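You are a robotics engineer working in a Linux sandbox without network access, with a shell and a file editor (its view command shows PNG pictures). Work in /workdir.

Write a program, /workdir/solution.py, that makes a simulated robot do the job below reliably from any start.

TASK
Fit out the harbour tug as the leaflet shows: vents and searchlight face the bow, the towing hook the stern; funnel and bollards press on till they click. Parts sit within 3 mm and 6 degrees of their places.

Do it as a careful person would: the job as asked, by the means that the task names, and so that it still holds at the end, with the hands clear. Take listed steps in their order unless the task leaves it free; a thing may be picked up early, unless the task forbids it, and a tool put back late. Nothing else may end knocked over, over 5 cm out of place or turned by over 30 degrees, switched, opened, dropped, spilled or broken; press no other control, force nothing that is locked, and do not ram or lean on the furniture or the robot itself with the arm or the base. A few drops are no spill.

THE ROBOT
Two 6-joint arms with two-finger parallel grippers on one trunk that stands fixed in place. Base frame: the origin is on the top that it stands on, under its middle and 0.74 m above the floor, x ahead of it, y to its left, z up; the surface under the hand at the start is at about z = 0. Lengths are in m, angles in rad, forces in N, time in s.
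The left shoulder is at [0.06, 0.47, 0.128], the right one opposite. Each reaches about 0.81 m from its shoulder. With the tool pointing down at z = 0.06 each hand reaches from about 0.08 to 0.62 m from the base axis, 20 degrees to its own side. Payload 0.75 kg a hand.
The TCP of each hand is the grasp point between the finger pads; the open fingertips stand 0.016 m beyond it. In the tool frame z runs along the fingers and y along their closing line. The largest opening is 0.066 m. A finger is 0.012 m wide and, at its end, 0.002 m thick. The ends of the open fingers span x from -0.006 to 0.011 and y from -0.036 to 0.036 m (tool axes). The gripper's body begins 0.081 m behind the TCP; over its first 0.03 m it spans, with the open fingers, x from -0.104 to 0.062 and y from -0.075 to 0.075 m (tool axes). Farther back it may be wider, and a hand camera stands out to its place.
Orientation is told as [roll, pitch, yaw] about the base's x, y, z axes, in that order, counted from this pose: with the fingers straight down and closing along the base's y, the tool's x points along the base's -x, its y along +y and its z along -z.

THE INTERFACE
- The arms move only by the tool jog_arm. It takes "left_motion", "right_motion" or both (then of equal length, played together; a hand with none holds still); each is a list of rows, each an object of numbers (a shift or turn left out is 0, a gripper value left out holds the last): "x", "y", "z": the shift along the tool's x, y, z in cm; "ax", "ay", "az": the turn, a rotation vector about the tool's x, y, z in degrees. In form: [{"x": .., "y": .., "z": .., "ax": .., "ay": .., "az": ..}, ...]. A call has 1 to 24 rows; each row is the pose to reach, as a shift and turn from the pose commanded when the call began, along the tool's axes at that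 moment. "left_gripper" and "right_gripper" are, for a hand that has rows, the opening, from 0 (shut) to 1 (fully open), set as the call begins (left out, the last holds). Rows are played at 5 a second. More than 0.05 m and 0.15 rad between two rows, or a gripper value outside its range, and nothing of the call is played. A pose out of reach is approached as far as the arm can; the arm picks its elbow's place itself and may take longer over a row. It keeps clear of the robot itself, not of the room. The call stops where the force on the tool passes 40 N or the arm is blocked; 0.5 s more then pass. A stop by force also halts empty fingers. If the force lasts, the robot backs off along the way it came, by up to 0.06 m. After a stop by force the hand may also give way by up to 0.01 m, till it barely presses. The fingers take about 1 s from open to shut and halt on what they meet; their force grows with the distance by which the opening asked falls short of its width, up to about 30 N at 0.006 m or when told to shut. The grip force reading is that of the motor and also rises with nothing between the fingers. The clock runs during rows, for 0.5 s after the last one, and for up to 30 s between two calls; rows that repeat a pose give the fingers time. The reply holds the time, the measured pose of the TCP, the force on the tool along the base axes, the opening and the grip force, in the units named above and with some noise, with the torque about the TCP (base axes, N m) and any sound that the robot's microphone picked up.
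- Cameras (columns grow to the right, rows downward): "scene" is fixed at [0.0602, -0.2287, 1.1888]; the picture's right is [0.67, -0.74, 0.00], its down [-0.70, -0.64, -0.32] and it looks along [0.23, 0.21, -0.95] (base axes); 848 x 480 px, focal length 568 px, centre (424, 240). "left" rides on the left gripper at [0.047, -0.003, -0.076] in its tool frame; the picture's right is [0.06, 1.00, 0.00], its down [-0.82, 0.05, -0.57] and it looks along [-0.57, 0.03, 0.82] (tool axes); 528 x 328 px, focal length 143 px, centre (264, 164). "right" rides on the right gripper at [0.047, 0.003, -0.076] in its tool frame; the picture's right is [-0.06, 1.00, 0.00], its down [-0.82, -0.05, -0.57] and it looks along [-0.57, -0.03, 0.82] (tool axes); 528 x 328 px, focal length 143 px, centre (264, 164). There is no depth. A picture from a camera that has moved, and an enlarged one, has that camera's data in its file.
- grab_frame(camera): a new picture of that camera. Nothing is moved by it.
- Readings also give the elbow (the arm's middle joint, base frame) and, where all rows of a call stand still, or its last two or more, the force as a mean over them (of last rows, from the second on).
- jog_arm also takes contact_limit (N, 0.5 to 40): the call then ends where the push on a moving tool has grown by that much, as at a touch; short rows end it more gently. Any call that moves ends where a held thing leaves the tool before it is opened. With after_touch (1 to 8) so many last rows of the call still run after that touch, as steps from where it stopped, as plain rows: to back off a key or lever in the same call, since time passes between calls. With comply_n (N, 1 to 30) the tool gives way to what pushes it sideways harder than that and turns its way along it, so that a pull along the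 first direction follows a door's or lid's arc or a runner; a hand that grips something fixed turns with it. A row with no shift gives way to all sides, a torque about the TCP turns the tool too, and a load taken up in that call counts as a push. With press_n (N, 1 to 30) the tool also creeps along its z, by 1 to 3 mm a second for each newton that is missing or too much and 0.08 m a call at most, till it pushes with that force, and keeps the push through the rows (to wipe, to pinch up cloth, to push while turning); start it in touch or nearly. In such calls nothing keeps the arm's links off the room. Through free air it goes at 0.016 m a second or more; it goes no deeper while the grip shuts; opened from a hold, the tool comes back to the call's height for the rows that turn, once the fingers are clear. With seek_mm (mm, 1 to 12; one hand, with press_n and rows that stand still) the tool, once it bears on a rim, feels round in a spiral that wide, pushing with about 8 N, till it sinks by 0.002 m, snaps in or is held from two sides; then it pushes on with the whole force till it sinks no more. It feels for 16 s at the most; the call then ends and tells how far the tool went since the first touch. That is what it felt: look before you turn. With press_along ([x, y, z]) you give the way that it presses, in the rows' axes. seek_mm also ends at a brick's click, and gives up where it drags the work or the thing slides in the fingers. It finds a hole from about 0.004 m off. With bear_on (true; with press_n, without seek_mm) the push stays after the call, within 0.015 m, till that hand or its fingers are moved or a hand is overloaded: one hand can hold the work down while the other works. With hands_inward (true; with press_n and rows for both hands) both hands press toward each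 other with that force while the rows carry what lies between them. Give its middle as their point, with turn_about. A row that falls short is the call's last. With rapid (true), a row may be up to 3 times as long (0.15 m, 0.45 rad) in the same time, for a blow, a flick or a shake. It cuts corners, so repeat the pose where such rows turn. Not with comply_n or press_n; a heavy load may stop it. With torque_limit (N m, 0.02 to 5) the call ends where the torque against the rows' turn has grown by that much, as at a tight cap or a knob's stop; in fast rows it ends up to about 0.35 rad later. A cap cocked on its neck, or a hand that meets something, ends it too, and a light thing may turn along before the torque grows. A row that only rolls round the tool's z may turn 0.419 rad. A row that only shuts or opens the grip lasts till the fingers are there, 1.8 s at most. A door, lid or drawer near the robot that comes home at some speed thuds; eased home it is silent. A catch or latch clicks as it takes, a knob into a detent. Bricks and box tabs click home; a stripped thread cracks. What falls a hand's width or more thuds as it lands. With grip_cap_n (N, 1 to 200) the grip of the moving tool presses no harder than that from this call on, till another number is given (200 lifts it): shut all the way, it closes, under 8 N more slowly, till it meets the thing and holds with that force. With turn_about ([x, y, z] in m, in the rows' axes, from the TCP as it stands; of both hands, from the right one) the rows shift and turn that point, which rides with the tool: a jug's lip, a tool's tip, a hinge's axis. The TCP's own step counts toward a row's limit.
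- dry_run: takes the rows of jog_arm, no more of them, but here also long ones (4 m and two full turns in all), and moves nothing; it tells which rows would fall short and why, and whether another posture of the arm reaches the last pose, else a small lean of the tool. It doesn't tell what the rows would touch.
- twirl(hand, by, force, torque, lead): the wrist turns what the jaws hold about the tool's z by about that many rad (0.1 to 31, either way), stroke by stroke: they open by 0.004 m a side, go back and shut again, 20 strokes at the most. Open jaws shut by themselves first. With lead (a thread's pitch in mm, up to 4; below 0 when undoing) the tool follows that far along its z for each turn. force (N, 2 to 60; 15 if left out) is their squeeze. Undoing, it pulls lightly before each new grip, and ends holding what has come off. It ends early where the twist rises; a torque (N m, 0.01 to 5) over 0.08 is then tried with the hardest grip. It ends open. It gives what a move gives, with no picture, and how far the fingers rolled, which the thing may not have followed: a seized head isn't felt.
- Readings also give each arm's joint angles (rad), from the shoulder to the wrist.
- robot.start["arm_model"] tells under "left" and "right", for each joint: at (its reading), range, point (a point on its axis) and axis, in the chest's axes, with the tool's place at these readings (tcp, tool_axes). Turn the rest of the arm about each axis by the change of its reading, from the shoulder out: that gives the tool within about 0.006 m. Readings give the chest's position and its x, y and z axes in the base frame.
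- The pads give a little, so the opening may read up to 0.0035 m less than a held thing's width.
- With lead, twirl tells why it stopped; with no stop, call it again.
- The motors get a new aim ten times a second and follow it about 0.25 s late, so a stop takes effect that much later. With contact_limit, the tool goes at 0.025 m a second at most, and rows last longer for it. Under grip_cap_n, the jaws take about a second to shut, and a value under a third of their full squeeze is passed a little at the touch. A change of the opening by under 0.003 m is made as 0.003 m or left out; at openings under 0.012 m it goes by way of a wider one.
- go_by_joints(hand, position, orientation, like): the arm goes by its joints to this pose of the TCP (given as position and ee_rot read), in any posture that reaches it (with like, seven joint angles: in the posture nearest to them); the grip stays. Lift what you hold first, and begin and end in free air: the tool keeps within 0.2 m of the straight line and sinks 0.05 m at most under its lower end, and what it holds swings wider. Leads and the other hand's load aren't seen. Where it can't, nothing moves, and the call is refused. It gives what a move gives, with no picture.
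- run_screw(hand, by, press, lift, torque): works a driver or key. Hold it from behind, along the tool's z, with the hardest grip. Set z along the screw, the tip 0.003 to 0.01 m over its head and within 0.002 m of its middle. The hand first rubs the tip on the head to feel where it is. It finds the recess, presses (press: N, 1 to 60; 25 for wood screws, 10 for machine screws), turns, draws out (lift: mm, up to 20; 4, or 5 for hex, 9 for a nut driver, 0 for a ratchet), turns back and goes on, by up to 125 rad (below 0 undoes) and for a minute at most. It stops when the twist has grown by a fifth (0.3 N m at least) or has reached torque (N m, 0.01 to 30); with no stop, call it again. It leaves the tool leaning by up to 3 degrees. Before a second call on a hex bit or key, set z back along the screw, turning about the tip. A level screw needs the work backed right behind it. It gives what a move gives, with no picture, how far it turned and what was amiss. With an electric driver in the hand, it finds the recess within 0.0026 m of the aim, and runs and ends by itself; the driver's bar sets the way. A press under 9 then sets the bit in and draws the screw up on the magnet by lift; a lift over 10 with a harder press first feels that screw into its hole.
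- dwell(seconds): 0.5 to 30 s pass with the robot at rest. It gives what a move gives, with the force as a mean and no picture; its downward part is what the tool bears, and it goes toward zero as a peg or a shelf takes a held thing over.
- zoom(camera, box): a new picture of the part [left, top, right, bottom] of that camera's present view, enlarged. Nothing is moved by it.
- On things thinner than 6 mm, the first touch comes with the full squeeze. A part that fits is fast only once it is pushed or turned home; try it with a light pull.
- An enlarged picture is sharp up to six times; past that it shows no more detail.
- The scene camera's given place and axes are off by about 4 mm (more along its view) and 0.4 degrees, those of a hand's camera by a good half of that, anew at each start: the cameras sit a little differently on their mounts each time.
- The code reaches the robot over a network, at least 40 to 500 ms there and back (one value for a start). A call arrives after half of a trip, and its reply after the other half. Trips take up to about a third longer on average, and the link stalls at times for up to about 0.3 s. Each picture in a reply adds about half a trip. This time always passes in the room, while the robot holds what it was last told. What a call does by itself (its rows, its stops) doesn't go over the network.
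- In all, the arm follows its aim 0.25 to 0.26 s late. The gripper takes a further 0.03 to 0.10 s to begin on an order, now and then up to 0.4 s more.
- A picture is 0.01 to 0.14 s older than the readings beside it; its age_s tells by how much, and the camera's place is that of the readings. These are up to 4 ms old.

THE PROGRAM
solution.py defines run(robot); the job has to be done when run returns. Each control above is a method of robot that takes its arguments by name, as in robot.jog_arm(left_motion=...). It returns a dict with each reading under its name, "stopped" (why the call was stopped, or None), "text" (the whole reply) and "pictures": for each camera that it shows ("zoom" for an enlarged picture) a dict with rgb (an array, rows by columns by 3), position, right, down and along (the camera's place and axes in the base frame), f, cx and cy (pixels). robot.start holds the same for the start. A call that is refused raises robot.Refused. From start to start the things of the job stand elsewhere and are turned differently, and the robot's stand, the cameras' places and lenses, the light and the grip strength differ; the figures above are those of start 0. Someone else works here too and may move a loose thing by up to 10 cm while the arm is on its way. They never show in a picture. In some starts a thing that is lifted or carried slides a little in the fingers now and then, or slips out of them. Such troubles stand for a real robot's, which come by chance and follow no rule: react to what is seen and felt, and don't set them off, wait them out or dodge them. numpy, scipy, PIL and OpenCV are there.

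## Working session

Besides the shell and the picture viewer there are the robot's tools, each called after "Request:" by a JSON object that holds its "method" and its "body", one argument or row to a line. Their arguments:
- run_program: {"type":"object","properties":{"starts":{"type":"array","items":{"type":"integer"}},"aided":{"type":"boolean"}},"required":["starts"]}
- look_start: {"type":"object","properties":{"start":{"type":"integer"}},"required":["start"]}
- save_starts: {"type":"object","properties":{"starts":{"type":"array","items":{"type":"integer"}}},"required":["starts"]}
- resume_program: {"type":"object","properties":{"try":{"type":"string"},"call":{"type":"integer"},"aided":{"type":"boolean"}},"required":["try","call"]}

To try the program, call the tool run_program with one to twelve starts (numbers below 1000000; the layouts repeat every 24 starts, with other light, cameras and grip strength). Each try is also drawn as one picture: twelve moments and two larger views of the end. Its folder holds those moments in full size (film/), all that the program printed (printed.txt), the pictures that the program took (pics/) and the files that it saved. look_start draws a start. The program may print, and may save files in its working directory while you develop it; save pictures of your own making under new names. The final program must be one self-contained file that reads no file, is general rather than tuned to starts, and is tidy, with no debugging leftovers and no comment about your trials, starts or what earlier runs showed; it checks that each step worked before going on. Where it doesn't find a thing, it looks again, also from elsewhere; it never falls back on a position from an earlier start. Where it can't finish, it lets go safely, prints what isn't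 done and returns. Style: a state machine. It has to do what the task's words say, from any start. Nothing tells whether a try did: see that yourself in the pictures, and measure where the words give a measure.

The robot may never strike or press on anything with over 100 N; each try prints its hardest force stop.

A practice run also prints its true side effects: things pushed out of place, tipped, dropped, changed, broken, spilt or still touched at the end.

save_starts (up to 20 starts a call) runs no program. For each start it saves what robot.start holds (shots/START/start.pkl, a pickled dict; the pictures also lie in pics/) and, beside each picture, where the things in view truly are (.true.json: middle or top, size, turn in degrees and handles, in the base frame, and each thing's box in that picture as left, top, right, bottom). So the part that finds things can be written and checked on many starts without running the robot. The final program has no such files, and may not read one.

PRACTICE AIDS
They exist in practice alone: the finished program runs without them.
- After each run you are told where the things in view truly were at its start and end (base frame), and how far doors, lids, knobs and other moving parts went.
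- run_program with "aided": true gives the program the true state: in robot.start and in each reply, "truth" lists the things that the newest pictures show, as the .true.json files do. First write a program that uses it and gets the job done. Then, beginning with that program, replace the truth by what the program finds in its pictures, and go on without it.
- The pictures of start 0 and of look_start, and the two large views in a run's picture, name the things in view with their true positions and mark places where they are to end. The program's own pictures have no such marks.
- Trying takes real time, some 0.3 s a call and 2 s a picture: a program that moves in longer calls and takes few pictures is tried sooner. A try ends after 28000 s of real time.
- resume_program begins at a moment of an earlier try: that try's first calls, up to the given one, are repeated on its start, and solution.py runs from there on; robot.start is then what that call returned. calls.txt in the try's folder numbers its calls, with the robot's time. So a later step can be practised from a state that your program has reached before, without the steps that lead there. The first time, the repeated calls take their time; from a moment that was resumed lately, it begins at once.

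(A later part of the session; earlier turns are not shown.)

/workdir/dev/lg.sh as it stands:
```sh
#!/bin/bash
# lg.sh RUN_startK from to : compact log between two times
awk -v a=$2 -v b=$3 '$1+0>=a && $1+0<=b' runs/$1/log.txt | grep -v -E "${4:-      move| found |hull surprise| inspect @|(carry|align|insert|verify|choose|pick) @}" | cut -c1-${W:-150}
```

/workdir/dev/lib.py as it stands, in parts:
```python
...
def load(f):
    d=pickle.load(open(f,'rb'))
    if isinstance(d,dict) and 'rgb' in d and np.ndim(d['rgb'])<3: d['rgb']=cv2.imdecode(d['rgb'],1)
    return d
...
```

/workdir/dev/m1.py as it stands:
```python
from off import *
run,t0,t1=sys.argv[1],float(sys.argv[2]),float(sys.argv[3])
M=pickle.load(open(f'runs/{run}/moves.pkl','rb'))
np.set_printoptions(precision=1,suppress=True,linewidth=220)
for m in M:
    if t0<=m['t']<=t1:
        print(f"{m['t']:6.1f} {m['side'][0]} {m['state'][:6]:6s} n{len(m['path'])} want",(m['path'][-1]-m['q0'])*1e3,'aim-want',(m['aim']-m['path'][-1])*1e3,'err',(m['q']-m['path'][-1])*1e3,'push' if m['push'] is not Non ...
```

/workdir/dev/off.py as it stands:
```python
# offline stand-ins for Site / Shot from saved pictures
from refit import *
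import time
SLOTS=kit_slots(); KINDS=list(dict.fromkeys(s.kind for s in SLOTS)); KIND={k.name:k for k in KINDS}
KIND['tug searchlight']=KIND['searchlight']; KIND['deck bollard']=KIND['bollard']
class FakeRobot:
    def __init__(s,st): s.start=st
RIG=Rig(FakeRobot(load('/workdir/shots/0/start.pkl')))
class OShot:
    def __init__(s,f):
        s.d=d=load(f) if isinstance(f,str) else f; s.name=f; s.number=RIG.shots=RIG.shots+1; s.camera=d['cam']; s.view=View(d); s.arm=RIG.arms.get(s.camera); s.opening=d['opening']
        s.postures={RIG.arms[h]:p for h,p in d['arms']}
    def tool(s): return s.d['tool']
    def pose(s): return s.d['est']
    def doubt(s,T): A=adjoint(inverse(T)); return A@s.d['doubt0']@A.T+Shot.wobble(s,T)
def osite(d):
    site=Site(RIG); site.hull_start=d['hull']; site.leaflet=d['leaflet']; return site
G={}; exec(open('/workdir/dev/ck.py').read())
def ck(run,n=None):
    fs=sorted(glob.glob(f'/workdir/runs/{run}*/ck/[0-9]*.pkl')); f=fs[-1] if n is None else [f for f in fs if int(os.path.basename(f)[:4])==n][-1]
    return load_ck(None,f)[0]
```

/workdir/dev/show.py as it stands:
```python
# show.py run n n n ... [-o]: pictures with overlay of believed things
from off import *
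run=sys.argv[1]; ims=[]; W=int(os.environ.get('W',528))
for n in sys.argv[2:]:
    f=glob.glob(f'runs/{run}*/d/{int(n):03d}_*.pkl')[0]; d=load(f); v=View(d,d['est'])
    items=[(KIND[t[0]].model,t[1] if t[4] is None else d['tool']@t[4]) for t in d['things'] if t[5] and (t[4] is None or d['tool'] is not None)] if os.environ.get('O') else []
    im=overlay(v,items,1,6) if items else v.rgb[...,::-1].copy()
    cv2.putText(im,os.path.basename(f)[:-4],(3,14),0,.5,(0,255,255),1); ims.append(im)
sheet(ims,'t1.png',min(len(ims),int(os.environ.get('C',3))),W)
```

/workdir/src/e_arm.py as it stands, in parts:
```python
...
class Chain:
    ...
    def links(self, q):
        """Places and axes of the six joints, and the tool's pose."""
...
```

View /workdir/t1.png

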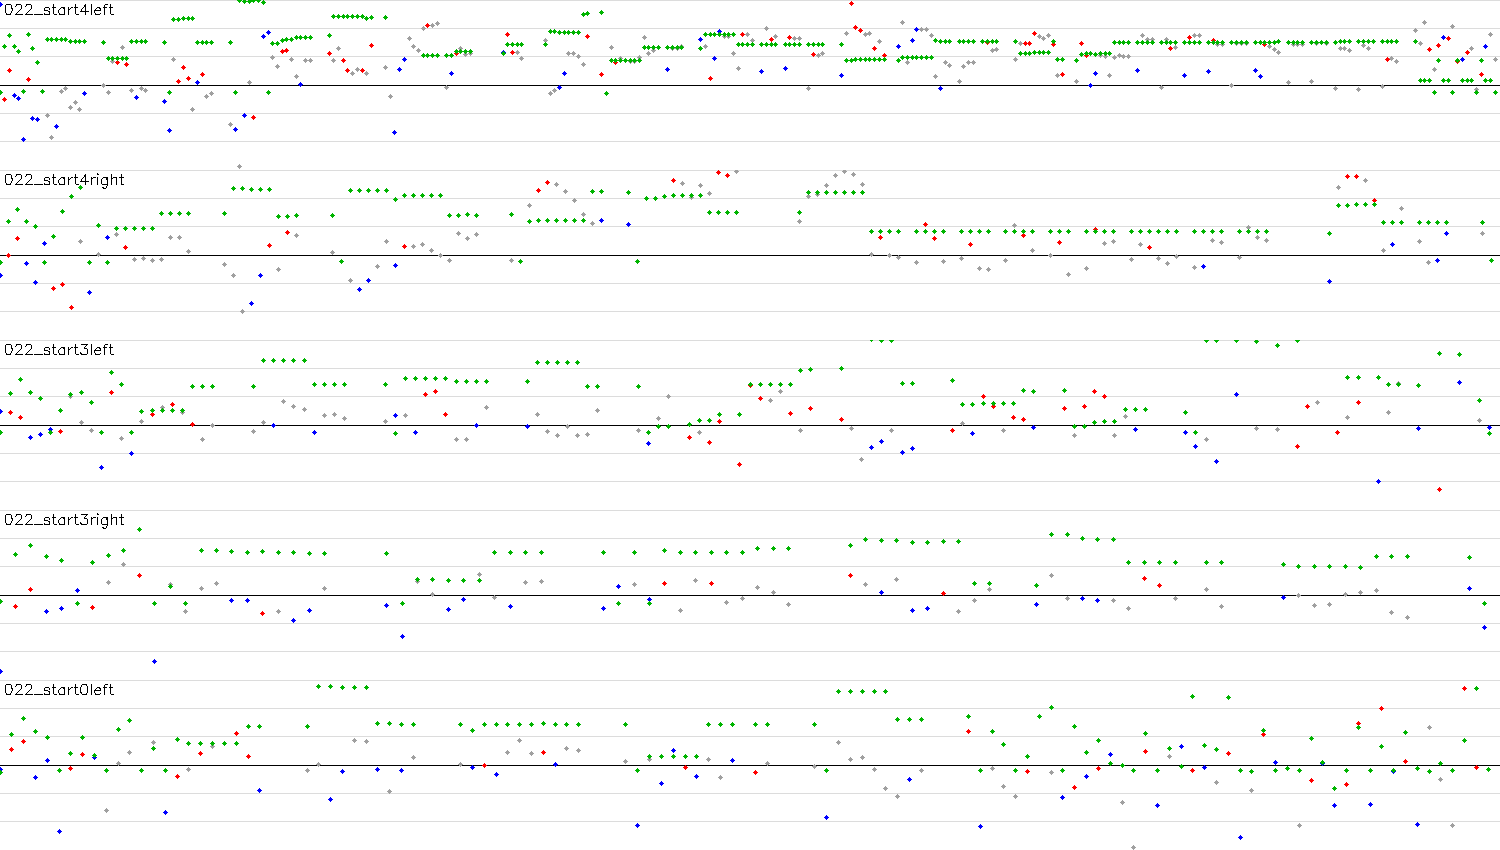

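```bash
cd /workdir; python3 dev/m1.py 022_start4 553 599 | cut -c1-190; grep "^ 307.4    STOP" runs/022_start4/log.txt; dev/lg.sh 022_start4 300 310 xxx
```

```text
 553.8 r carry  n92 want [ -872.9  -349.2   309.5  1304.2   -20.3 -1691. ] aim-want [-2.3 -6.9  5.4  6.7 -4.3 -3.8] err [ -2.4  14.9 -32.2   1.    4.    7.4] 
 555.2 r insert n2 want [  9.2   2.4  65.2 -24.4 -64.5 -33.4] aim-want [  2.9 -18.1  28.3   1.6 -13.9  -9.9] err [ -0.2   2.2 -10.1  -2.2   2.3   7.4] 
 556.0 r insert n1 want [ 0.2 -2.2 10.1  2.2 -2.3 -7.4] aim-want [ -0.3 -47.8  31.3   6.3 -15.1 -12.3] err [-0.3  0.2 -7.5 -1.9  1.4  5.5] 
 556.8 r insert n1 want [ 0.3 -0.2  7.5  1.9 -1.4 -5.5] aim-want [ -0.9 -34.2  32.1   6.  -15.5 -13.7] err [-0.5 -1.1 -1.4  1.7 -2.4 -2.4] 
 557.7 r insert n2 want [  0.4  13.7  13.4  -2.  -17.6 -12. ] aim-want [ -0.6 -10.   30.4  -4.4 -17.7 -11.6] err [ -2.5  -4.4 -12.4   3.9   9.7   6.2] push
 558.7 r insert n1 want [ 0.  -5.7 -5.7  0.2  9.2  6.7] aim-want [ -1.1 -45.4  11.5   3.9  -4.5  -5.7] err [  0.2   4.  -16.4  -1.9  10.1   3.2] 
 559.6 r insert n1 want [  4.9  -8.   22.2  -8.  -11.9   0.8] aim-want [  3.3 -48.   33.    2.4 -16.9  -8.1] err [ -2.1   0.8 -10.8  -1.2   5.4   3.7] 
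 560.4 r insert n1 want [ 2.1 -0.8 10.8  1.2 -5.4 -3.7] aim-want [  3.8 -41.6  35.5   6.7 -18.9 -12.9] err [ 0.8  1.  -8.7 -2.1  2.9  4.5] 
 561.2 r insert n1 want [-0.8 -1.   8.7  2.1 -2.9 -4.5] aim-want [ -0.5 -43.9  36.4   7.  -18.8 -13.2] err [ 0.6  1.  -7.2 -1.9  2.9  5. ] 
 562.6 r insert n2 want [ -0.6  11.5  19.3   1.6 -23.  -19.3] aim-want [ -0.4 -10.5  34.2   1.5 -21.4 -11.9] err [-2.7 -6.5 -6.8  7.1  8.6  0.6] push
 563.5 r insert n1 want [ 0.  -5.7 -5.8  0.1  9.3  6.7] aim-want [  0.8 -45.7  15.    5.   -8.   -6. ] err [ 1.4 -0.9 -5.  -1.5  2.3  4.1] 
 564.5 r insert n1 want [ 2.9 -4.4 10.  -9.9 -6.4  3.6] aim-want [  2.6 -44.6  28.8   2.3 -15.5  -6.9] err [ 0.7  1.6 -8.6 -0.4  2.8  4.6] 
 565.2 r insert n1 want [-0.7 -1.6  8.6  0.4 -2.8 -4.6] aim-want [ -1.9 -44.2  28.3   4.9 -15.2 -12.2] err [ 0.5  1.4 -7.9 -0.1  1.9  2.8] 
 566.1 r insert n1 want [-0.5 -1.4  7.9  0.1 -1.9 -2.8] aim-want [ -2.  -42.4  26.2   4.3 -14.2 -12. ] err [ 0.5  1.4 -7.9 -0.1  1.9  2.8] 
 567.3 r insert n2 want [ -0.6  11.1  20.1  -0.1 -22.1 -17. ] aim-want [ -2.   -5.7  25.3  -1.4 -17.2 -10.8] err [ -3.1  -3.3 -14.9   4.8  11.7   1.9] push
 568.2 r insert n1 want [ 0.  -5.2 -5.3  0.1  8.6  6.1] aim-want [ -0.7 -41.4   7.2   4.5  -4.4  -5.1] err [ 0.4  4.5 -4.8 -1.5 -3.9  0.2] 
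 569.2 r insert n1 want [  3.7 -12.   15.8  -5.7  -1.4   5.7] aim-want [  1.2 -43.1  20.9   1.9  -9.3  -4.5] err [ -4.    9.3 -17.4   2.3   4.6   0.1] 
 570.0 r insert n1 want [ 4.  -9.3 17.4 -2.3 -4.6 -0.1] aim-want [  3.  -46.5  26.6   2.4 -12.6  -7.1] err [ -0.4   4.7 -10.2  -0.6   2.8   4.3] 
 570.8 r insert n1 want [ 0.4 -4.7 10.2  0.6 -2.8 -4.3] aim-want [  0.4 -48.3  30.5   5.3 -13.9 -11. ] err [-0.4  2.7 -8.4 -0.6  2.9  4.4] 
 571.9 r insert n2 want [  0.3   9.7  20.7   0.5 -23.2 -18.7] aim-want [  0.2 -12.4  33.9  -0.3 -18.8 -11.2] err [-4.5 -8.7 -5.5  7.3  6.4  1.4] push
 572.9 r insert n1 want [ 0.  -5.2 -5.3  0.   8.5  6.1] aim-want [ -0.2 -47.2  14.2   4.6  -5.6  -5.4] err [-0.  -1.5 -3.3  0.7  1.9  0.3] 
 574.1 r insert n1 want [ 4.7  4.6  0.5 -7.6  6.3  7.8] aim-want [  2.9 -17.   21.9   2.3  -6.1  -5.1] err [ 0.7  1.1 -1.   2.7  1.6  6.9] 
 574.8 r insert n1 want [-0.7 -1.1  1.  -2.7 -1.6 -6.9] aim-want [ -2.6 -40.7  24.4   1.7 -12.8 -11.3] err [ 0.8  1.6 -1.8 -0.1  2.1  4.7] 
 576.0 r insert n2 want [ -0.9  10.9  14.   -0.  -22.3 -18.9] aim-want [ -3.4  -7.6  27.3  -1.9 -16.7 -11.7] err [-5.1 -5.5 -9.8  9.6  8.9  1.9] push
 577.0 r insert n1 want [ 0.  -5.  -5.1  0.1  8.2  5.9] aim-want [ -1.5 -43.    8.6   4.   -3.8  -5.8] err [  0.8   6.9 -10.4  -1.8   5.5  -2.9] 
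 578.1 r insert n1 want [  5.8 -11.9  15.1 -11.2  -6.8  10.5] aim-want [  3.8 -45.7  26.9   2.8 -13.7  -4.3] err [ -0.7   4.7 -10.9   3.5   1.2   5.9] 
 578.9 r insert n1 want [ 0.7 -4.7 10.9 -3.5 -1.2 -5.9] aim-want [  1.4 -48.   30.6   2.3 -13.5 -10.8] err [-0.6  1.1 -6.8 -3.3  1.3  2.5] 
 579.7 r insert n1 want [ 0.6 -1.1  6.8  3.3 -1.3 -2.5] aim-want [  1.4 -43.6  31.    6.9 -14.1 -11. ] err [-1.  -0.8 -2.7 -2.7 -1.4  2.5] 
 580.8 r insert n2 want [  1.   13.2  15.    2.6 -18.9 -16.6] aim-want [  1.6  -9.1  29.6   1.3 -17.6 -10.7] err [ -4.6  -3.7 -11.4  10.4   9.4   0.9] push
 581.8 r insert n1 want [ 0.  -5.3 -5.5  0.   8.8  6.3] aim-want [ -0.1 -44.2  10.3   4.7  -4.7  -4.8] err [  0.6   7.  -18.5  -2.9  10.4   2.1] 
 583.0 r insert n2 want [  0.1 -24.4 -31.1   1.4  45.3  32.1] aim-want [  2.2 -49.5  20.7   7.2 -10.3  -6.1] err [ 0.3  3.6 -7.9  1.5 -0.4  8.5] 
 584.0 r carry  n2 want [  5.  -14.4  25.3 -10.8  -2.8   1.2] aim-want [  2.3 -49.6  35.2   2.1 -16.   -7.9] err [ 1.  -0.8 -5.5  2.2 -1.7  9.9] 
 585.6 r insert n2 want [  0.6  19.8  45.9  -7.9 -55.6 -47. ] aim-want [ -0.9 -18.5  32.8   1.6 -15.1 -14.6] err [-0.3  2.2 -7.6  0.2  4.7  3.8] 
 586.4 r insert n1 want [ 0.3 -2.2  7.6 -0.2 -4.7 -3.8] aim-want [ -2.  -47.4  34.3   3.5 -15.9 -15. ] err [-0.6  1.9 -2.4  1.3 -0.9 -1.4] 
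 587.2 r insert n1 want [ 0.6 -1.9  2.4 -1.3  0.9  1.4] aim-want [ -0.9 -46.8  31.4   2.1  -8.8  -8.7] err [-0.7  0.4 -2.2  1.8 -0.4 -2.3] 
 588.4 r insert n2 want [  0.6  11.9  14.7  -1.7 -20.2 -11.8] aim-want [ -0.6  -9.2  30.1  -3.4 -17.2 -12. ] err [ -1.2  -0.5 -13.2   2.9  15.6  -1. ] push
 589.3 r insert n1 want [ 0.  -6.8 -7.1  0.1 11.5  7.9] aim-want [ -1.4 -44.3  11.1   4.3  -4.6  -6.1] err [  0.8   5.  -19.1  -1.3  10.8   9.5] 
 590.3 r insert n1 want [ -0.6  -6.8  25.    0.5 -12.1  -2.9] aim-want [ -3.3 -47.7  36.2   4.6 -17.4 -15.6] err [ -1.2   1.4 -14.6   0.8   6.3   0.3] 
 591.0 r insert n1 want [ 1.2 -1.4 14.6 -0.8 -6.3 -0.3] aim-want [  2.  -48.   39.9   3.6 -20.1 -13.4] err [-0.5  1.1 -5.6 -1.   0.9  0.5] 
 591.8 r insert n1 want [ 0.5 -1.1  5.6  1.  -0.9 -0.5] aim-want [  0.9 -45.4  38.4   6.3 -17.7 -12.8] err [-1.3  1.7 -5.6  1.   1.1  1.2] 
 593.0 r insert n2 want [  1.2  10.7  18.   -1.  -21.5 -15.3] aim-want [  2.  -10.9  36.1  -2.1 -21.3 -13. ] err [-1.8 -4.6 -9.   3.8  8.6 -0.9] push
 594.0 r insert n1 want [ 0.  -6.6 -6.8  0.  11.   7.7] aim-want [ -0.1 -45.9  16.5   4.8  -8.2  -7.3] err [ 0.4  5.2 -9.7  0.5  3.5  6.3] 
 594.9 r insert n1 want [ 2.8 -7.8 13.1 -7.8 -4.4  2.7] aim-want [  1.5 -47.2  34.3   2.2 -16.4  -9.4] err [-3.3  2.6 -6.   3.7 -0.1 -1.9] 
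 595.7 r insert n1 want [ 3.3 -2.6  6.  -3.7  0.1  1.9] aim-want [  0.8 -47.9  34.    1.8 -11.6  -9.2] err [-2.3  1.8 -4.7  1.  -0.5  1.5] 
 596.5 r insert n1 want [ 2.3 -1.8  4.7 -1.   0.5 -1.5] aim-want [  0.6 -46.4  30.8   2.4  -9.2 -12.9] err [-2.   0.2 -5.8 -0.5  0.6  1.7] 
 597.7 r insert n2 want [  2.   12.2  18.2   0.5 -21.1 -15.7] aim-want [  1.1  -9.2  29.9  -0.5 -16.9 -11.6] err [-1.2  3.2 -0.5  1.8 -3.4  1.3] push
 598.7 r insert n2 want [-0.   1.6  1.5  0.  -2.6 -1.8] aim-want [ -1.5   4.8  31.7 -11.1 -23.2 -10.4] err [-2.3  2.8 -3.2  6.3  6.7 -0.7] push
 307.4    STOP jog_arm stopped in row 1 (left hand): the force on the tool passed its limit at 48 N (the readings are from after the stop); the commanded pose is now the measured one
 302.4    #147 confirm bollard sup0.72 n118 tint0.61 sh1.00 s62 [ 0.3 -2.7  0.7  0.2  0.1  0.1]
 302.4 pick @277
 303.7       move [0.5 1.2 0.1 0.1 0.1 0.1]  
 304.9       move [ 0.5  1.5 -0.   0.4  0.   0.1]  
 305.8       move [-0.6  1.7 -0.6  0.2  0.2  0.1]  
 306.6       move [-0.9  0.6 -0.6 -0.4  0.1  0. ]  
 307.4    STOP jog_arm stopped in row 1 (left hand): the force on the tool passed its limit at 48 N (the readings are from after the stop); the comman
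 307.4 EVENT    grasp False bollard w 22.4 of 12.0
 309.8       move [ 4.4 -2.3 -0.8 -0.3 -0.5  0.2]  
 309.8 look_about @284
 309.8 EVENT look_about bollard
 309.8    #149 found bollard [ 75. 225.   7.] up-0.0 sh1.00 True
 309.8 inspect @286
 309.8 choose @286
 309.8 approach @286 bollard right w12 [0d o14 c0.0 sk0|1d o14 c0.7] stage [ 248. -297.    7.]
```

```bash
cd /workdir; cat > dev/m3.py <<'E'
from off import *
run,t0,t1=sys.argv[1],float(sys.argv[2]),float(sys.argv[3])
M=pickle.load(open(f'runs/{run}/moves.pkl','rb'))
np.set_printoptions(precision=2,suppress=True,linewidth=220)
for m in M:
    if t0<=m['t']<=t1:
        ch=RIG.arms[m['side']].motors; pl,ax,T=ch.links(m['q']); Tw=ch.pose(m['path'][-1])
        print(f"{m['t']:6.1f} {m['side'][0]} {m['state'][:6]:6s} q",m['q'],'want',m['path'][-1],'tcp',T[:3,3],'wrist',pl[3],'F',m['force'],m['stopped'] and m['stopped'][:20])
E
python3 dev/m3.py 022_start4 300 310; python3 dev/m3.py 022_start3 279 297;  python3 dev/m3.py 022_start3 557 635; C=2 O=1 python3 dev/show.py 022_start4 147 148
```

```text
 302.4 l approa q [ 1.88 -0.5   2.79 -0.91  0.49  1.51] want [ 1.86 -0.52  2.8  -0.9   0.49  1.49] tcp [0.06 0.23 0.06] wrist [0.02 0.34 0.22] F [-1.5, -0.9, 4.5] None
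 303.7 l pick   q [ 1.85 -0.51  2.79 -0.88  0.49  1.46] want [ 1.85 -0.51  2.78 -0.89  0.49  1.47] tcp [0.07 0.23 0.06] wrist [0.02 0.34 0.22] F [0.5, 0.0, -4.1] None
 304.9 l pick   q [ 1.85 -0.35  2.84 -1.28  0.4   1.9 ] want [ 1.85 -0.35  2.84 -1.31  0.4   1.93] tcp [0.07 0.23 0.03] wrist [0.02 0.34 0.19] F [-2.5, -1.5, 3.9] None
 305.8 l pick   q [ 1.86 -0.28  2.86 -1.5   0.39  2.15] want [ 1.85 -0.27  2.86 -1.51  0.39  2.15] tcp [0.07 0.23 0.02] wrist [0.02 0.34 0.18] F [-0.2, 4.1, 9.2] None
 306.6 l pick   q [ 1.86 -0.27  2.86 -1.54  0.39  2.19] want [ 1.85 -0.27  2.86 -1.51  0.39  2.15] tcp [0.07 0.23 0.02] wrist [0.02 0.34 0.18] F [-0.2, 15.2, 11.1] None
 309.8 l pick   q [ 1.83 -0.49  2.79 -0.92  0.47  1.48] want [ 1.85 -0.51  2.78 -0.89  0.49  1.47] tcp [0.07 0.23 0.06] wrist [0.03 0.34 0.22] F [0.8, -0.6, -6.4] None
 280.0 l approa q [-0.03 -0.23  2.74  1.    1.02 -2.37] want [-0.03 -0.22  2.74  1.    1.02 -2.38] tcp [0.22 0.33 0.05] wrist [0.23 0.47 0.19] F [0.9, 1.7, 4.5] None
 281.0 l pick   q [-0.03 -0.23  2.75  1.    1.02 -2.37] want [-0.03 -0.23  2.75  1.    1.02 -2.37] tcp [0.22 0.33 0.05] wrist [0.23 0.47 0.19] F [7.4, 1.7, -3.9] None
 281.8 l pick   q [ 0.01 -0.2   2.75  1.04  0.98 -2.39] want [ 0.12 -0.12  2.78  1.18  0.88 -2.47] tcp [0.22 0.32 0.04] wrist [0.22 0.47 0.18] F [1.8, 1.8, 5.9] the arm fell short
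 283.0 l recove q [ 0.01 -0.41  2.68  0.92  1.14 -2.13] want [ 0.01 -0.41  2.68  0.92  1.15 -2.13] tcp [0.21 0.32 0.1 ] wrist [0.22 0.47 0.23] F [0.4, -2.1, -7.5] None
 293.7 l approa q [ 0.1  -0.32  2.73  0.89  0.94  1.  ] want [ 0.1  -0.32  2.73  0.89  0.94  0.99] tcp [0.21 0.33 0.05] wrist [0.22 0.45 0.21] F [1.0, 0.8, 4.6] None
 294.7 l pick   q [ 0.1  -0.33  2.73  0.89  0.93  1.01] want [ 0.1  -0.33  2.73  0.89  0.93  1.01] tcp [0.21 0.33 0.05] wrist [0.22 0.45 0.21] F [8.7, 1.0, -2.8] None
 295.7 l pick   q [ 0.22 -0.21  2.77  1.05  0.77  0.9 ] want [ 0.23 -0.2   2.76  1.06  0.77  0.9 ] tcp [0.21 0.31 0.03] wrist [0.22 0.43 0.18] F [1.6, 0.2, 6.3] None
 296.5 l pick   q [ 0.23 -0.19  2.77  1.07  0.76  0.89] want [ 0.27 -0.15  2.77  1.14  0.73  0.85] tcp [0.21 0.31 0.02] wrist [0.22 0.43 0.18] F [0.8, 2.0, 5.9] the arm fell short
 557.7 l approa q [ 1.88 -0.37  2.55 -0.21  1.26 -0.53] want [ 1.87 -0.37  2.56 -0.21  1.26 -0.53] tcp [0.06 0.33 0.07] wrist [0.   0.29 0.26] F [-0.3, -0.8, 4.5] None
 558.7 l pick   q [ 1.87 -0.38  2.56 -0.22  1.25 -0.53] want [ 1.87 -0.38  2.56 -0.21  1.25 -0.54] tcp [0.06 0.33 0.07] wrist [0.   0.29 0.26] F [-3.6, -8.3, -0.9] None
 559.5 l pick   q [ 1.87 -0.38  2.56 -0.21  1.25 -0.53] want [ 1.82 -0.32  2.64 -0.24  1.11 -0.53] tcp [0.06 0.33 0.07] wrist [0.   0.29 0.26] F [-2.2, -7.7, 0.6] the arm fell short
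 560.7 l recove q [ 1.86 -0.49  2.45 -0.21  1.46 -0.59] want [ 1.87 -0.49  2.45 -0.2   1.46 -0.58] tcp [0.06 0.33 0.12] wrist [0.01 0.29 0.31] F [-1.0, -0.9, -7.0] None
 567.9 l approa q [ 1.84 -0.42  2.54 -0.22  1.31  2.58] want [ 1.85 -0.4   2.57 -0.22  1.27  2.58] tcp [0.07 0.33 0.08] wrist [0.01 0.29 0.27] F [-1.5, 0.5, 5.0] the arm fell short
 569.1 l recove q [ 1.84 -0.52  2.43 -0.21  1.52  2.53] want [ 1.84 -0.51  2.42 -0.21  1.52  2.52] tcp [0.07 0.33 0.13] wrist [0.01 0.29 0.32] F [-0.7, -1.6, -6.7] None
 575.7 l approa q [ 1.76 -0.5   2.58 -0.16  1.24 -0.38] want [ 1.75 -0.5   2.6  -0.16  1.2  -0.69] tcp [0.07 0.33 0.08] wrist [0.03 0.3  0.27] F [0.5, 1.2, 1.0] the arm fell short
 576.9 l recove q [ 1.76 -0.59  2.46 -0.15  1.45 -0.42] want [ 1.76 -0.59  2.46 -0.15  1.45 -0.42] tcp [0.06 0.33 0.13] wrist [0.03 0.3  0.32] F [-0.6, -1.6, -5.9] None
 583.6 l approa q [ 1.85 -0.42  2.54 -0.22  1.31  2.59] want [ 1.85 -0.4   2.57 -0.22  1.27  2.58] tcp [0.06 0.33 0.08] wrist [0.01 0.29 0.27] F [-0.7, -0.4, 5.3] the arm fell short
 584.8 l recove q [ 1.85 -0.52  2.43 -0.22  1.52  2.54] want [ 1.85 -0.52  2.42 -0.21  1.52  2.53] tcp [0.06 0.33 0.13] wrist [0.01 0.29 0.32] F [0.0, -1.1, -5.0] None
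 591.5 l approa q [ 2.07  0.02  2.41 -0.3   1.42 -0.28] want [ 2.07  0.01  2.41 -0.3   1.42 -0.28] tcp [0.05 0.32 0.05] wrist [-0.06  0.24  0.2 ] F [-1.1, -1.3, 4.2] None
 592.5 l pick   q [ 2.07  0.01  2.41 -0.3   1.42 -0.28] want [ 2.07  0.01  2.41 -0.3   1.42 -0.28] tcp [0.05 0.32 0.05] wrist [-0.06  0.24  0.2 ] F [-3.1, -6.9, -6.9] None
 593.5 l pick   q [ 2.04  0.03  2.47 -0.32  1.36 -0.27] want [ 2.03  0.04  2.51 -0.34  1.3  -0.26] tcp [0.06 0.33 0.04] wrist [-0.05  0.25  0.19] F [-1.8, -1.4, 5.5] the arm fell short
 594.7 l recove q [ 2.05 -0.13  2.41 -0.31  1.55 -0.33] want [ 2.04 -0.13  2.41 -0.31  1.55 -0.35] tcp [0.06 0.33 0.09] wrist [-0.05  0.25  0.24] F [-0.8, -0.4, -7.1] None
 602.0 l approa q [ 1.04 -0.49  2.59  0.19  1.22  1.59] want [ 1.04 -0.5   2.59  0.19  1.21  1.59] tcp [0.1  0.33 0.08] wrist [0.15 0.32 0.27] F [3.0, -6.8, 0.8] None
 603.0 l pick   q [ 1.04 -0.49  2.59  0.19  1.21  1.59] want [ 1.04 -0.49  2.59  0.19  1.21  1.59] tcp [0.1  0.33 0.08] wrist [0.15 0.32 0.27] F [0.1, -0.7, 5.0] None
 604.0 l pick   q [ 1.06 -0.46  2.64  0.19  1.13  1.59] want [ 1.07 -0.42  2.67  0.2   1.06  1.59] tcp [0.1  0.33 0.06] wrist [0.14 0.32 0.25] F [0.5, 0.0, 6.4] the arm fell short
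 605.2 l recove q [ 1.05 -0.55  2.51  0.18  1.35  1.62] want [ 1.04 -0.55  2.51  0.18  1.36  1.61] tcp [0.1  0.33 0.11] wrist [0.15 0.32 0.3 ] F [0.7, -2.4, -6.7] None
 612.2 l approa q [ 0.89 -0.48  2.6   0.29  1.23 -1.76] want [ 0.89 -0.48  2.6   0.29  1.23 -1.75] tcp [0.1  0.33 0.08] wrist [0.17 0.34 0.27] F [0.3, 0.1, 3.5] None
 613.3 l pick   q [ 0.89 -0.47  2.6   0.29  1.23 -1.76] want [ 0.89 -0.48  2.6   0.29  1.23 -1.75] tcp [0.1  0.33 0.07] wrist [0.17 0.34 0.26] F [-4.2, 5.5, -0.8] None
 614.3 l pick   q [ 0.91 -0.45  2.63  0.3   1.17 -1.75] want [ 0.94 -0.41  2.68  0.32  1.08 -1.75] tcp [0.1  0.33 0.06] wrist [0.16 0.34 0.25] F [0.9, 1.2, 5.6] the arm fell short
 615.5 l recove q [ 0.88 -0.54  2.51  0.28  1.39 -1.73] want [ 0.88 -0.54  2.5   0.28  1.39 -1.73] tcp [0.1  0.33 0.11] wrist [0.17 0.34 0.3 ] F [-0.4, -0.3, -5.6] None
 618.4 l approa q [ 1.58 -0.61  2.62 -0.07  1.19 -0.55] want [ 1.58 -0.6   2.63 -0.07  1.16 -0.54] tcp [0.07 0.33 0.08] wrist [0.06 0.32 0.28] F [0.4, 0.5, 4.8] the arm fell short
 619.5 l recove q [ 1.59 -0.68  2.49 -0.07  1.39 -0.55] want [ 1.58 -0.68  2.48 -0.06  1.4  -0.57] tcp [0.07 0.33 0.13] wrist [0.06 0.32 0.33] F [0.5, -1.8, -6.5] None
 626.7 l approa q [ 1.55 -0.64  2.61 -0.08  1.23  2.58] want [ 1.55 -0.62  2.65 -0.07  1.18  2.57] tcp [0.08 0.34 0.09] wrist [0.06 0.33 0.29] F [-0.3, -0.4, 4.7] the arm fell short
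 627.9 l recove q [ 1.55 -0.71  2.47 -0.07  1.44  2.54] want [ 1.55 -0.71  2.47 -0.07  1.44  2.55] tcp [0.08 0.34 0.14] wrist [0.06 0.33 0.34] F [0.0, -0.7, -7.0] None
 631.4 l approa q [ 0.54 -0.32  2.57  0.42  1.31  0.93] want [ 0.53 -0.33  2.6   0.42  1.29  0.93] tcp [0.13 0.34 0.07] wrist [0.23 0.37 0.24] F [7.6, -4.3, -0.3] the arm fell short
 632.6 l recove q [ 0.53 -0.45  2.47  0.41  1.52  1.01] want [ 0.54 -0.44  2.47  0.41  1.52  1.01] tcp [0.13 0.34 0.12] wrist [0.23 0.37 0.29] F [0.9, -0.6, -7.2] None
```

View /workdir/t1.png

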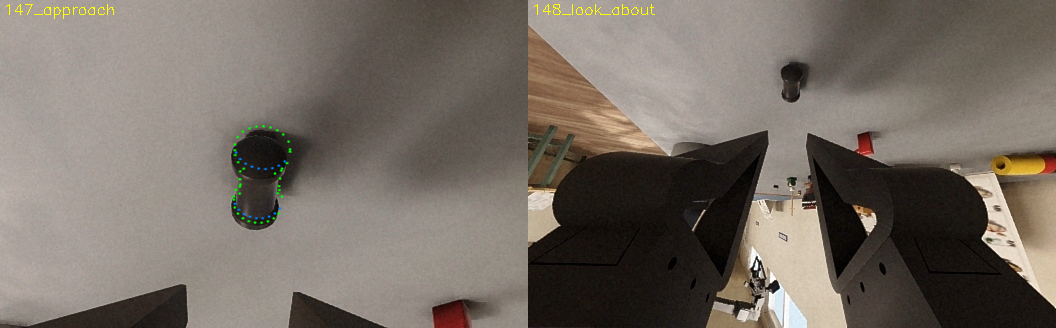

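```bash
cd /workdir; cat src/g_site.py
```

```text
# ---------------------------------------------------------------- what stands where


def hand_points():
    """Points on the hand with shut fingers, the room that each needs, and the finger (+1, -1) that it rides on."""
    sets = [(np.r_[solid.skin(15 * MM)[0], solid.corners], 6 * MM, 0) for solid in HAND_BODY]
    for k, solid in enumerate(finger_solids(0.0)):
        pitch, room = ((3.2, 0.0), (6.0, 1.0), (11.0, 3.0))[k % 3]
        rim = np.linspace(solid.rings[0], np.roll(solid.rings[0], 1, 0), 4).reshape(-1, 3)
        sets.append((np.r_[solid.skin(pitch * MM)[0], rim], room * MM, 1 if k < 3 else -1))
    return [np.concatenate(column) for column in zip(*[
        (points, np.full(len(points), room), np.full(len(points), side)) for points, room, side in sets])]


HAND_POINTS, HAND_ROOM, HAND_SIDES = hand_points()
HAND_CORNERS = np.concatenate([solid.corners for solid in HAND_BODY[:3]])
HAND_MARKS = np.unique(cKDTree(HAND_POINTS).query(
    [share * corner + (1 - share) * other for solid in HAND_BODY[:3] + finger_solids(0.0)
     for corner, other in zip(*solid.rings) for share in (0, 0.5, 1)])[1])


def hand_at(opening):
    return HAND_POINTS + np.outer(HAND_SIDES, [0, opening / 2, 0])


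def arm_solids(arm, q, opening):
    places, axes, tool = arm.chain.links(q)
    placed = [(solid, tool) for solid in HAND_BODY + finger_solids(opening)]
    for start, end in (places[1:3], places[2:4]):
        along = unit(end - start)
        placed.append((LINK, frame(start, np.c_[np.cross(axes[1], along), axes[1], along])))
    return placed


def carried(poses, points):
    """Points of a moving frame at each of its poses, in one list."""
    return (points @ np.swapaxes(poses[:, :3, :3], 1, 2) + poses[:, None, :3, 3]).reshape(-1, 3)


class Thing:
    """A part of the kit; its pose is in the base frame, and cov is the doubt about it in its own."""

    def __init__(self, kind, pose, cov):
        self.kind, self.model, self.pose, self.cov = kind, kind.model, pose, cov
        self.slot, self.holder, self.grip = None, None, None
        self.sure, self.shown, self.seen, self.eyes = False, 1.0, None, []
        self.moves, self.vetted = 0, False

    def fallen(self):
        return abs(self.pose[2, 2] - self.kind.usual[0][2, 2]) > 0.2

    def middle(self):
        return apply(self.pose, self.model.centre)

    def corners(self):
        return apply(self.pose, self.model.box)


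class Site:
    """All that is known to stand on the table."""

    def __init__(self, rig):
        self.rig, self.things, self.greys = rig, [], {}
        self.hull_start = self.leaflet = None
        self.standing, self.slots, self.unseen = standing_things(), kit_slots(), np.zeros((0, 3))

    def loose(self, kind=None):
        return [thing for thing in self.things if not thing.slot and not thing.holder and kind in (None, thing.kind)]

    def slots_for(self, kind):
        return [slot for slot in self.slots if slot.kind is kind and not slot.thing]

    def wanted(self):
        """The kinds of part that are still to be fitted."""
        return list(dict.fromkeys(slot.kind for slot in self.slots if not slot.thing))

    def missing(self):
        return [kind for kind in self.wanted() if len(self.loose(kind)) < len(self.slots_for(kind))]

    def occupied(self, fit, but=()):
        """Whether a fitted part would stand inside something known."""
        model = fit.kind.model
        return (Cover(self.solids(but)).distance(apply(fit.pose, model.points - 2 * MM * model.normals), MM) < -MM).mean() > 0.2

    def add(self, thing):
        """Lists a part, in place of one that was only glimpsed if that makes too many."""
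        glimpsed = [old for old in self.loose(thing.kind) if old.shown < 0.6]
        if glimpsed and thing.kind not in self.missing():
            self.things.remove(min(glimpsed, key=lambda old: old.shown))
        self.things.append(thing)

    def place_of(self, slot):
        if slot.thing:
            return slot.thing.pose
        return (self.place_of(slot.bearer) if slot.bearer else self.hull()) @ slot.place

    def hull(self):
        return self.hull_start @ from_twist(self.rig.errors.of("hull"))

    def solids(self, but=(), until=None):
        """Everything that stands about, except the things or models named, or will once a slot's turn has come."""
        placed = list(self.standing)
        for slot in self.slots[:self.slots.index(until) if until else 0]:
            if not slot.thing:
                placed += slot.kind.model.placed(self.place_of(slot))
        if self.hull_start is not None and HULL not in but:
            placed += HULL.placed(self.hull())
        if self.leaflet is not None and LEAFLET not in but:
            placed += LEAFLET.placed(self.leaflet)
        for thing in self.things:
            if thing not in but and not thing.holder:
                placed += thing.model.placed(thing.pose)
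        return placed

    def view(self, shot, but=()):
        """The picture as a view that knows what blocks its sight, except the things or models named."""
        blockers = self.solids(but)
        for arm, posture in shot.postures.items():
            blockers += arm_solids(arm, *posture)
        if shot.arm:
            tool, load = shot.tool(), shot.arm.load
            blockers += [(solid, tool) for solid in finger_solids(shot.opening)]
            if load and load not in but:
                blockers += load.model.placed(tool @ load.grip)
        return shot.view.put(shot.pose(), blockers)

    def find_hull(self, shot):
        """Looks for the planked deck all over the table."""
        view = self.view(shot, [HULL])
        x, y = np.meshgrid(np.arange(0, 0.7, 0.004), np.arange(-0.5, 0.5, 0.004), indexing="ij")
        at = view.project(np.stack([x, y, np.full_like(x, DECK * MM)], -1)).astype(np.float32)
        plan = cv2.remap(view.image, at, None, cv2.INTER_LINEAR) + 1
        tint = np.log(plan / np.median(plan[plan.min(2) > 2], 0))
        warm = ((tint[..., 0] - tint[..., 2] > 0.35) & (tint[..., 0] > 0)).astype(np.uint8)
        _, labels, stats, _ = cv2.connectedComponentsWithStats(cv2.morphologyEx(warm, cv2.MORPH_OPEN, np.ones((3, 3))))
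        fits = []
        for label in np.argsort(-stats[1:, cv2.CC_STAT_AREA])[:3] + 1:
            patch = np.c_[x[labels == label], y[labels == label]]
            keel = np.linalg.eigh(np.cov(patch.T))[1][:, 1]
            fits += [locate(HULL, view, frame([*patch.mean(0), 0], rot_z(heading(way))),
                            spread([15, 15, 1], [0.1, 0.1, 4]), 3) for way in (keel, -keel)]
        best = max(fits, key=lambda fit: fit.support, default=None)
        if best and best.support > 0.55:
            self.hull_start = frame([*best.pose[:2, 3], 0], rot_z(heading(best.pose[:3, 0])))
            self.learn_from_hull(shot)
        return self.hull_start is not None

    def find_leaflet(self, shot):
        view = self.view(shot, [LEAFLET])
        fits = []
        for x in np.arange(0.45, 0.7, 0.06):
            for y in np.arange(-0.3, 0.31, 0.1):
                for yaw in (-0.2, 0.0, 0.2):
                    T = frame([x, y, 0], rot_z(yaw))
                    fits += guesses(LEAFLET, view, T, spread([15, 24, 0.1], [0.01, 0.01, 2.6]), 1500, 1)[0]
        fits = [locate(LEAFLET, view, T, spread([10, 10, 3], [0.3, 0.5, 1.5]), 3, 1500)
                for _, T in sorted(fits, key=lambda found: -found[0])[:8]]
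        best = max(fits, key=lambda fit: fit.support * min(fit.count, 150) ** 0.5, default=None)
        if best and best.support > 0.6:
            self.leaflet = frame([*best.pose[:2, 3], 0], rot_z(heading(best.pose[:3, 0])))

    def fitted(self):
        return [slot for slot in self.slots if slot.thing]

    def learn_from_hull(self, shot):
        """Corrects the estimate of the robot's errors by where a picture shows the hull, and gives that pose."""
        errors, T = self.rig.errors, self.hull()
        reach = shot.reach(T)
        reach[:, Errors.BLOCKS["hull"]] = np.eye(6)
        doubt = reach @ errors.cov @ reach.T + shot.wobble(T)
        fit = locate(HULL, self.view(shot, [HULL]), T, doubt)
        if fit.support > 0.55 and fit.count > 60:
            shown = inverse(shot.pose()) @ fit.pose
            errors.learn(reach, doubt, to_twist(inverse(T) @ fit.pose), fit.cov)
            for thing in self.things:
                if thing.slot:
                    thing.pose = self.hull() @ inverse(T) @ thing.pose
            return shot.pose() @ shown
        return None

    def learn_from_fingers(self, shot):
        """Corrects the estimate of a camera's mount by where its picture shows the fingers."""
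        errors, T = self.rig.errors, shot.tool()
        reach = np.zeros((6, len(errors.values)))
        reach[:, Errors.BLOCKS[shot.camera]][:, -6:] = -adjoint(shot.arm.lens())
        doubt = reach @ errors.cov @ reach.T + spread(0.3, 0.1)
        fit = locate(finger_model(shot.opening), shot.view.put(shot.pose()), T, doubt)
        if fit.support > 0.5:
            errors.learn(reach, doubt, to_twist(inverse(T) @ fit.pose), fit.cov)
        return fit


class Room:
    """Tells how much room an arm has among the things that stand about; a load is a model with its grip."""

    def __init__(self, solids):
        self.cover = Cover(solids)

    def for_points(self, points, most=0.02, floor=True):
        distance = self.cover.distance(points, most)
        return np.minimum(distance, points[:, 2] + 1.2 * MM) if floor else distance

    def for_hand(self, tools, opening, most=0.012, floor=True):
        """The least room for the hand at each of the tool's poses."""
        distance = self.for_points(carried(tools, hand_at(opening)), most + HAND_ROOM.max(), floor)
        return np.minimum((distance.reshape(len(tools), -1) - HAND_ROOM).min(1), most)

    def roughly_for_hand(self, tools, openings):
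        """The same from a few points on the hand only, with an opening for each pose."""
        points = carried(tools, HAND_POINTS[HAND_MARKS]).reshape(len(tools), len(HAND_MARKS), 3)
        points += np.outer(openings / 2, HAND_SIDES[HAND_MARKS])[..., None] * tools[:, None, :3, 1]
        distance = self.for_points(points.reshape(-1, 3), 0.012).reshape(points.shape[:2])
        return (distance - HAND_ROOM[HAND_MARKS]).min(1)

    def for_load(self, poses, model, most=0.012, floor=True):
        return self.for_points(carried(poses, model.points[::3]), most, floor).reshape(len(poses), -1).min(1)

    def for_links(self, arm, path, most=0.012):
        """The least room that the forearm and the upper arm have, and that they leave the hand, at each posture."""
        places, _, tools = arm.chain.links(path)
        upper, fore = np.linspace(places[:, 1], places[:, 2], 11), np.linspace(places[:, 2], places[:, 3], 11)
        points = np.r_[upper[6:], fore]
        room = self.for_points(points.reshape(-1, 3), most + 0.04).reshape(len(points), -1).min(0) - 0.04
        hand = carried(tools, HAND_CORNERS).reshape(len(path), -1, 1, 3)
        for link, radius in ((upper, 0.045), (fore[:-1], 0.028)):
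            room = np.minimum(room, np.linalg.norm(hand - link.swapaxes(0, 1)[:, None], axis=-1).min((1, 2)) - radius)
        return room

    def along(self, arm, path, opening, load=None, most=0.012):
        """The least room for the arm and its load at each posture."""
        tools = arm.chain.pose(path)
        room = np.minimum(self.for_hand(tools, opening, most), self.for_links(arm, path, most))
        return np.minimum(room, self.for_load(tools @ load[1], load[0], most)) if load else room


class Router:
    """Finds ways for an arm that keep the wanted room, or gain it on leaving the postures at their ends."""

    def __init__(self, room, arm, ends, opening, load, wanted):
        self.room, self.arm, self.ends, self.hand, self.wanted = room, arm, np.array(ends), (opening, load, wanted), wanted
        self.rooms, self.places = room.along(arm, self.ends, *self.hand), arm.chain.pose(self.ends)[:, :3, 3]

    def leg(self, a, b):
        """Joint angles along the direct way between two postures, or None if it isn't free."""
        path = np.linspace(a, b, int(np.abs(b - a) @ [25, 25, 18, 9, 9, 5]) + 2)
        away = np.linalg.norm(self.arm.chain.pose(path)[:, None, :3, 3] - self.places, axis=2)
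        needed = np.minimum((self.rooms + 10 * self.wanted * away).min(1), self.wanted) - 2 * MM
        return path if a is b or (self.room.along(self.arm, path, *self.hand) > needed).all() else None

    def ways_up(self, q, height):
        for drawn_in in (0.0, None, 0.7):
            path = self.leg(q, self.arm.chain.raised(q, height, drawn_in))
            if path is not None:
                yield path

    def route(self):
        """Joint angles of a way that arches over what lies between the two ends, or None."""
        start, end = self.ends
        if np.linalg.norm(self.places[0, :2] - self.places[1, :2]) < 0.08 and self.leg(start, end) is not None:
            return self.leg(start, end)[1:]
        for height in (0.13, 0.17, 0.21, 0.25, 0.3, 0.36):
            for up, down in itertools.product(self.ways_up(start, height), self.ways_up(end, height)):
                across = self.leg(up[-1], down[-1])
                if across is not None:
                    return np.r_[up[1:], across[1:], down[-2::-1]]
        return None
```

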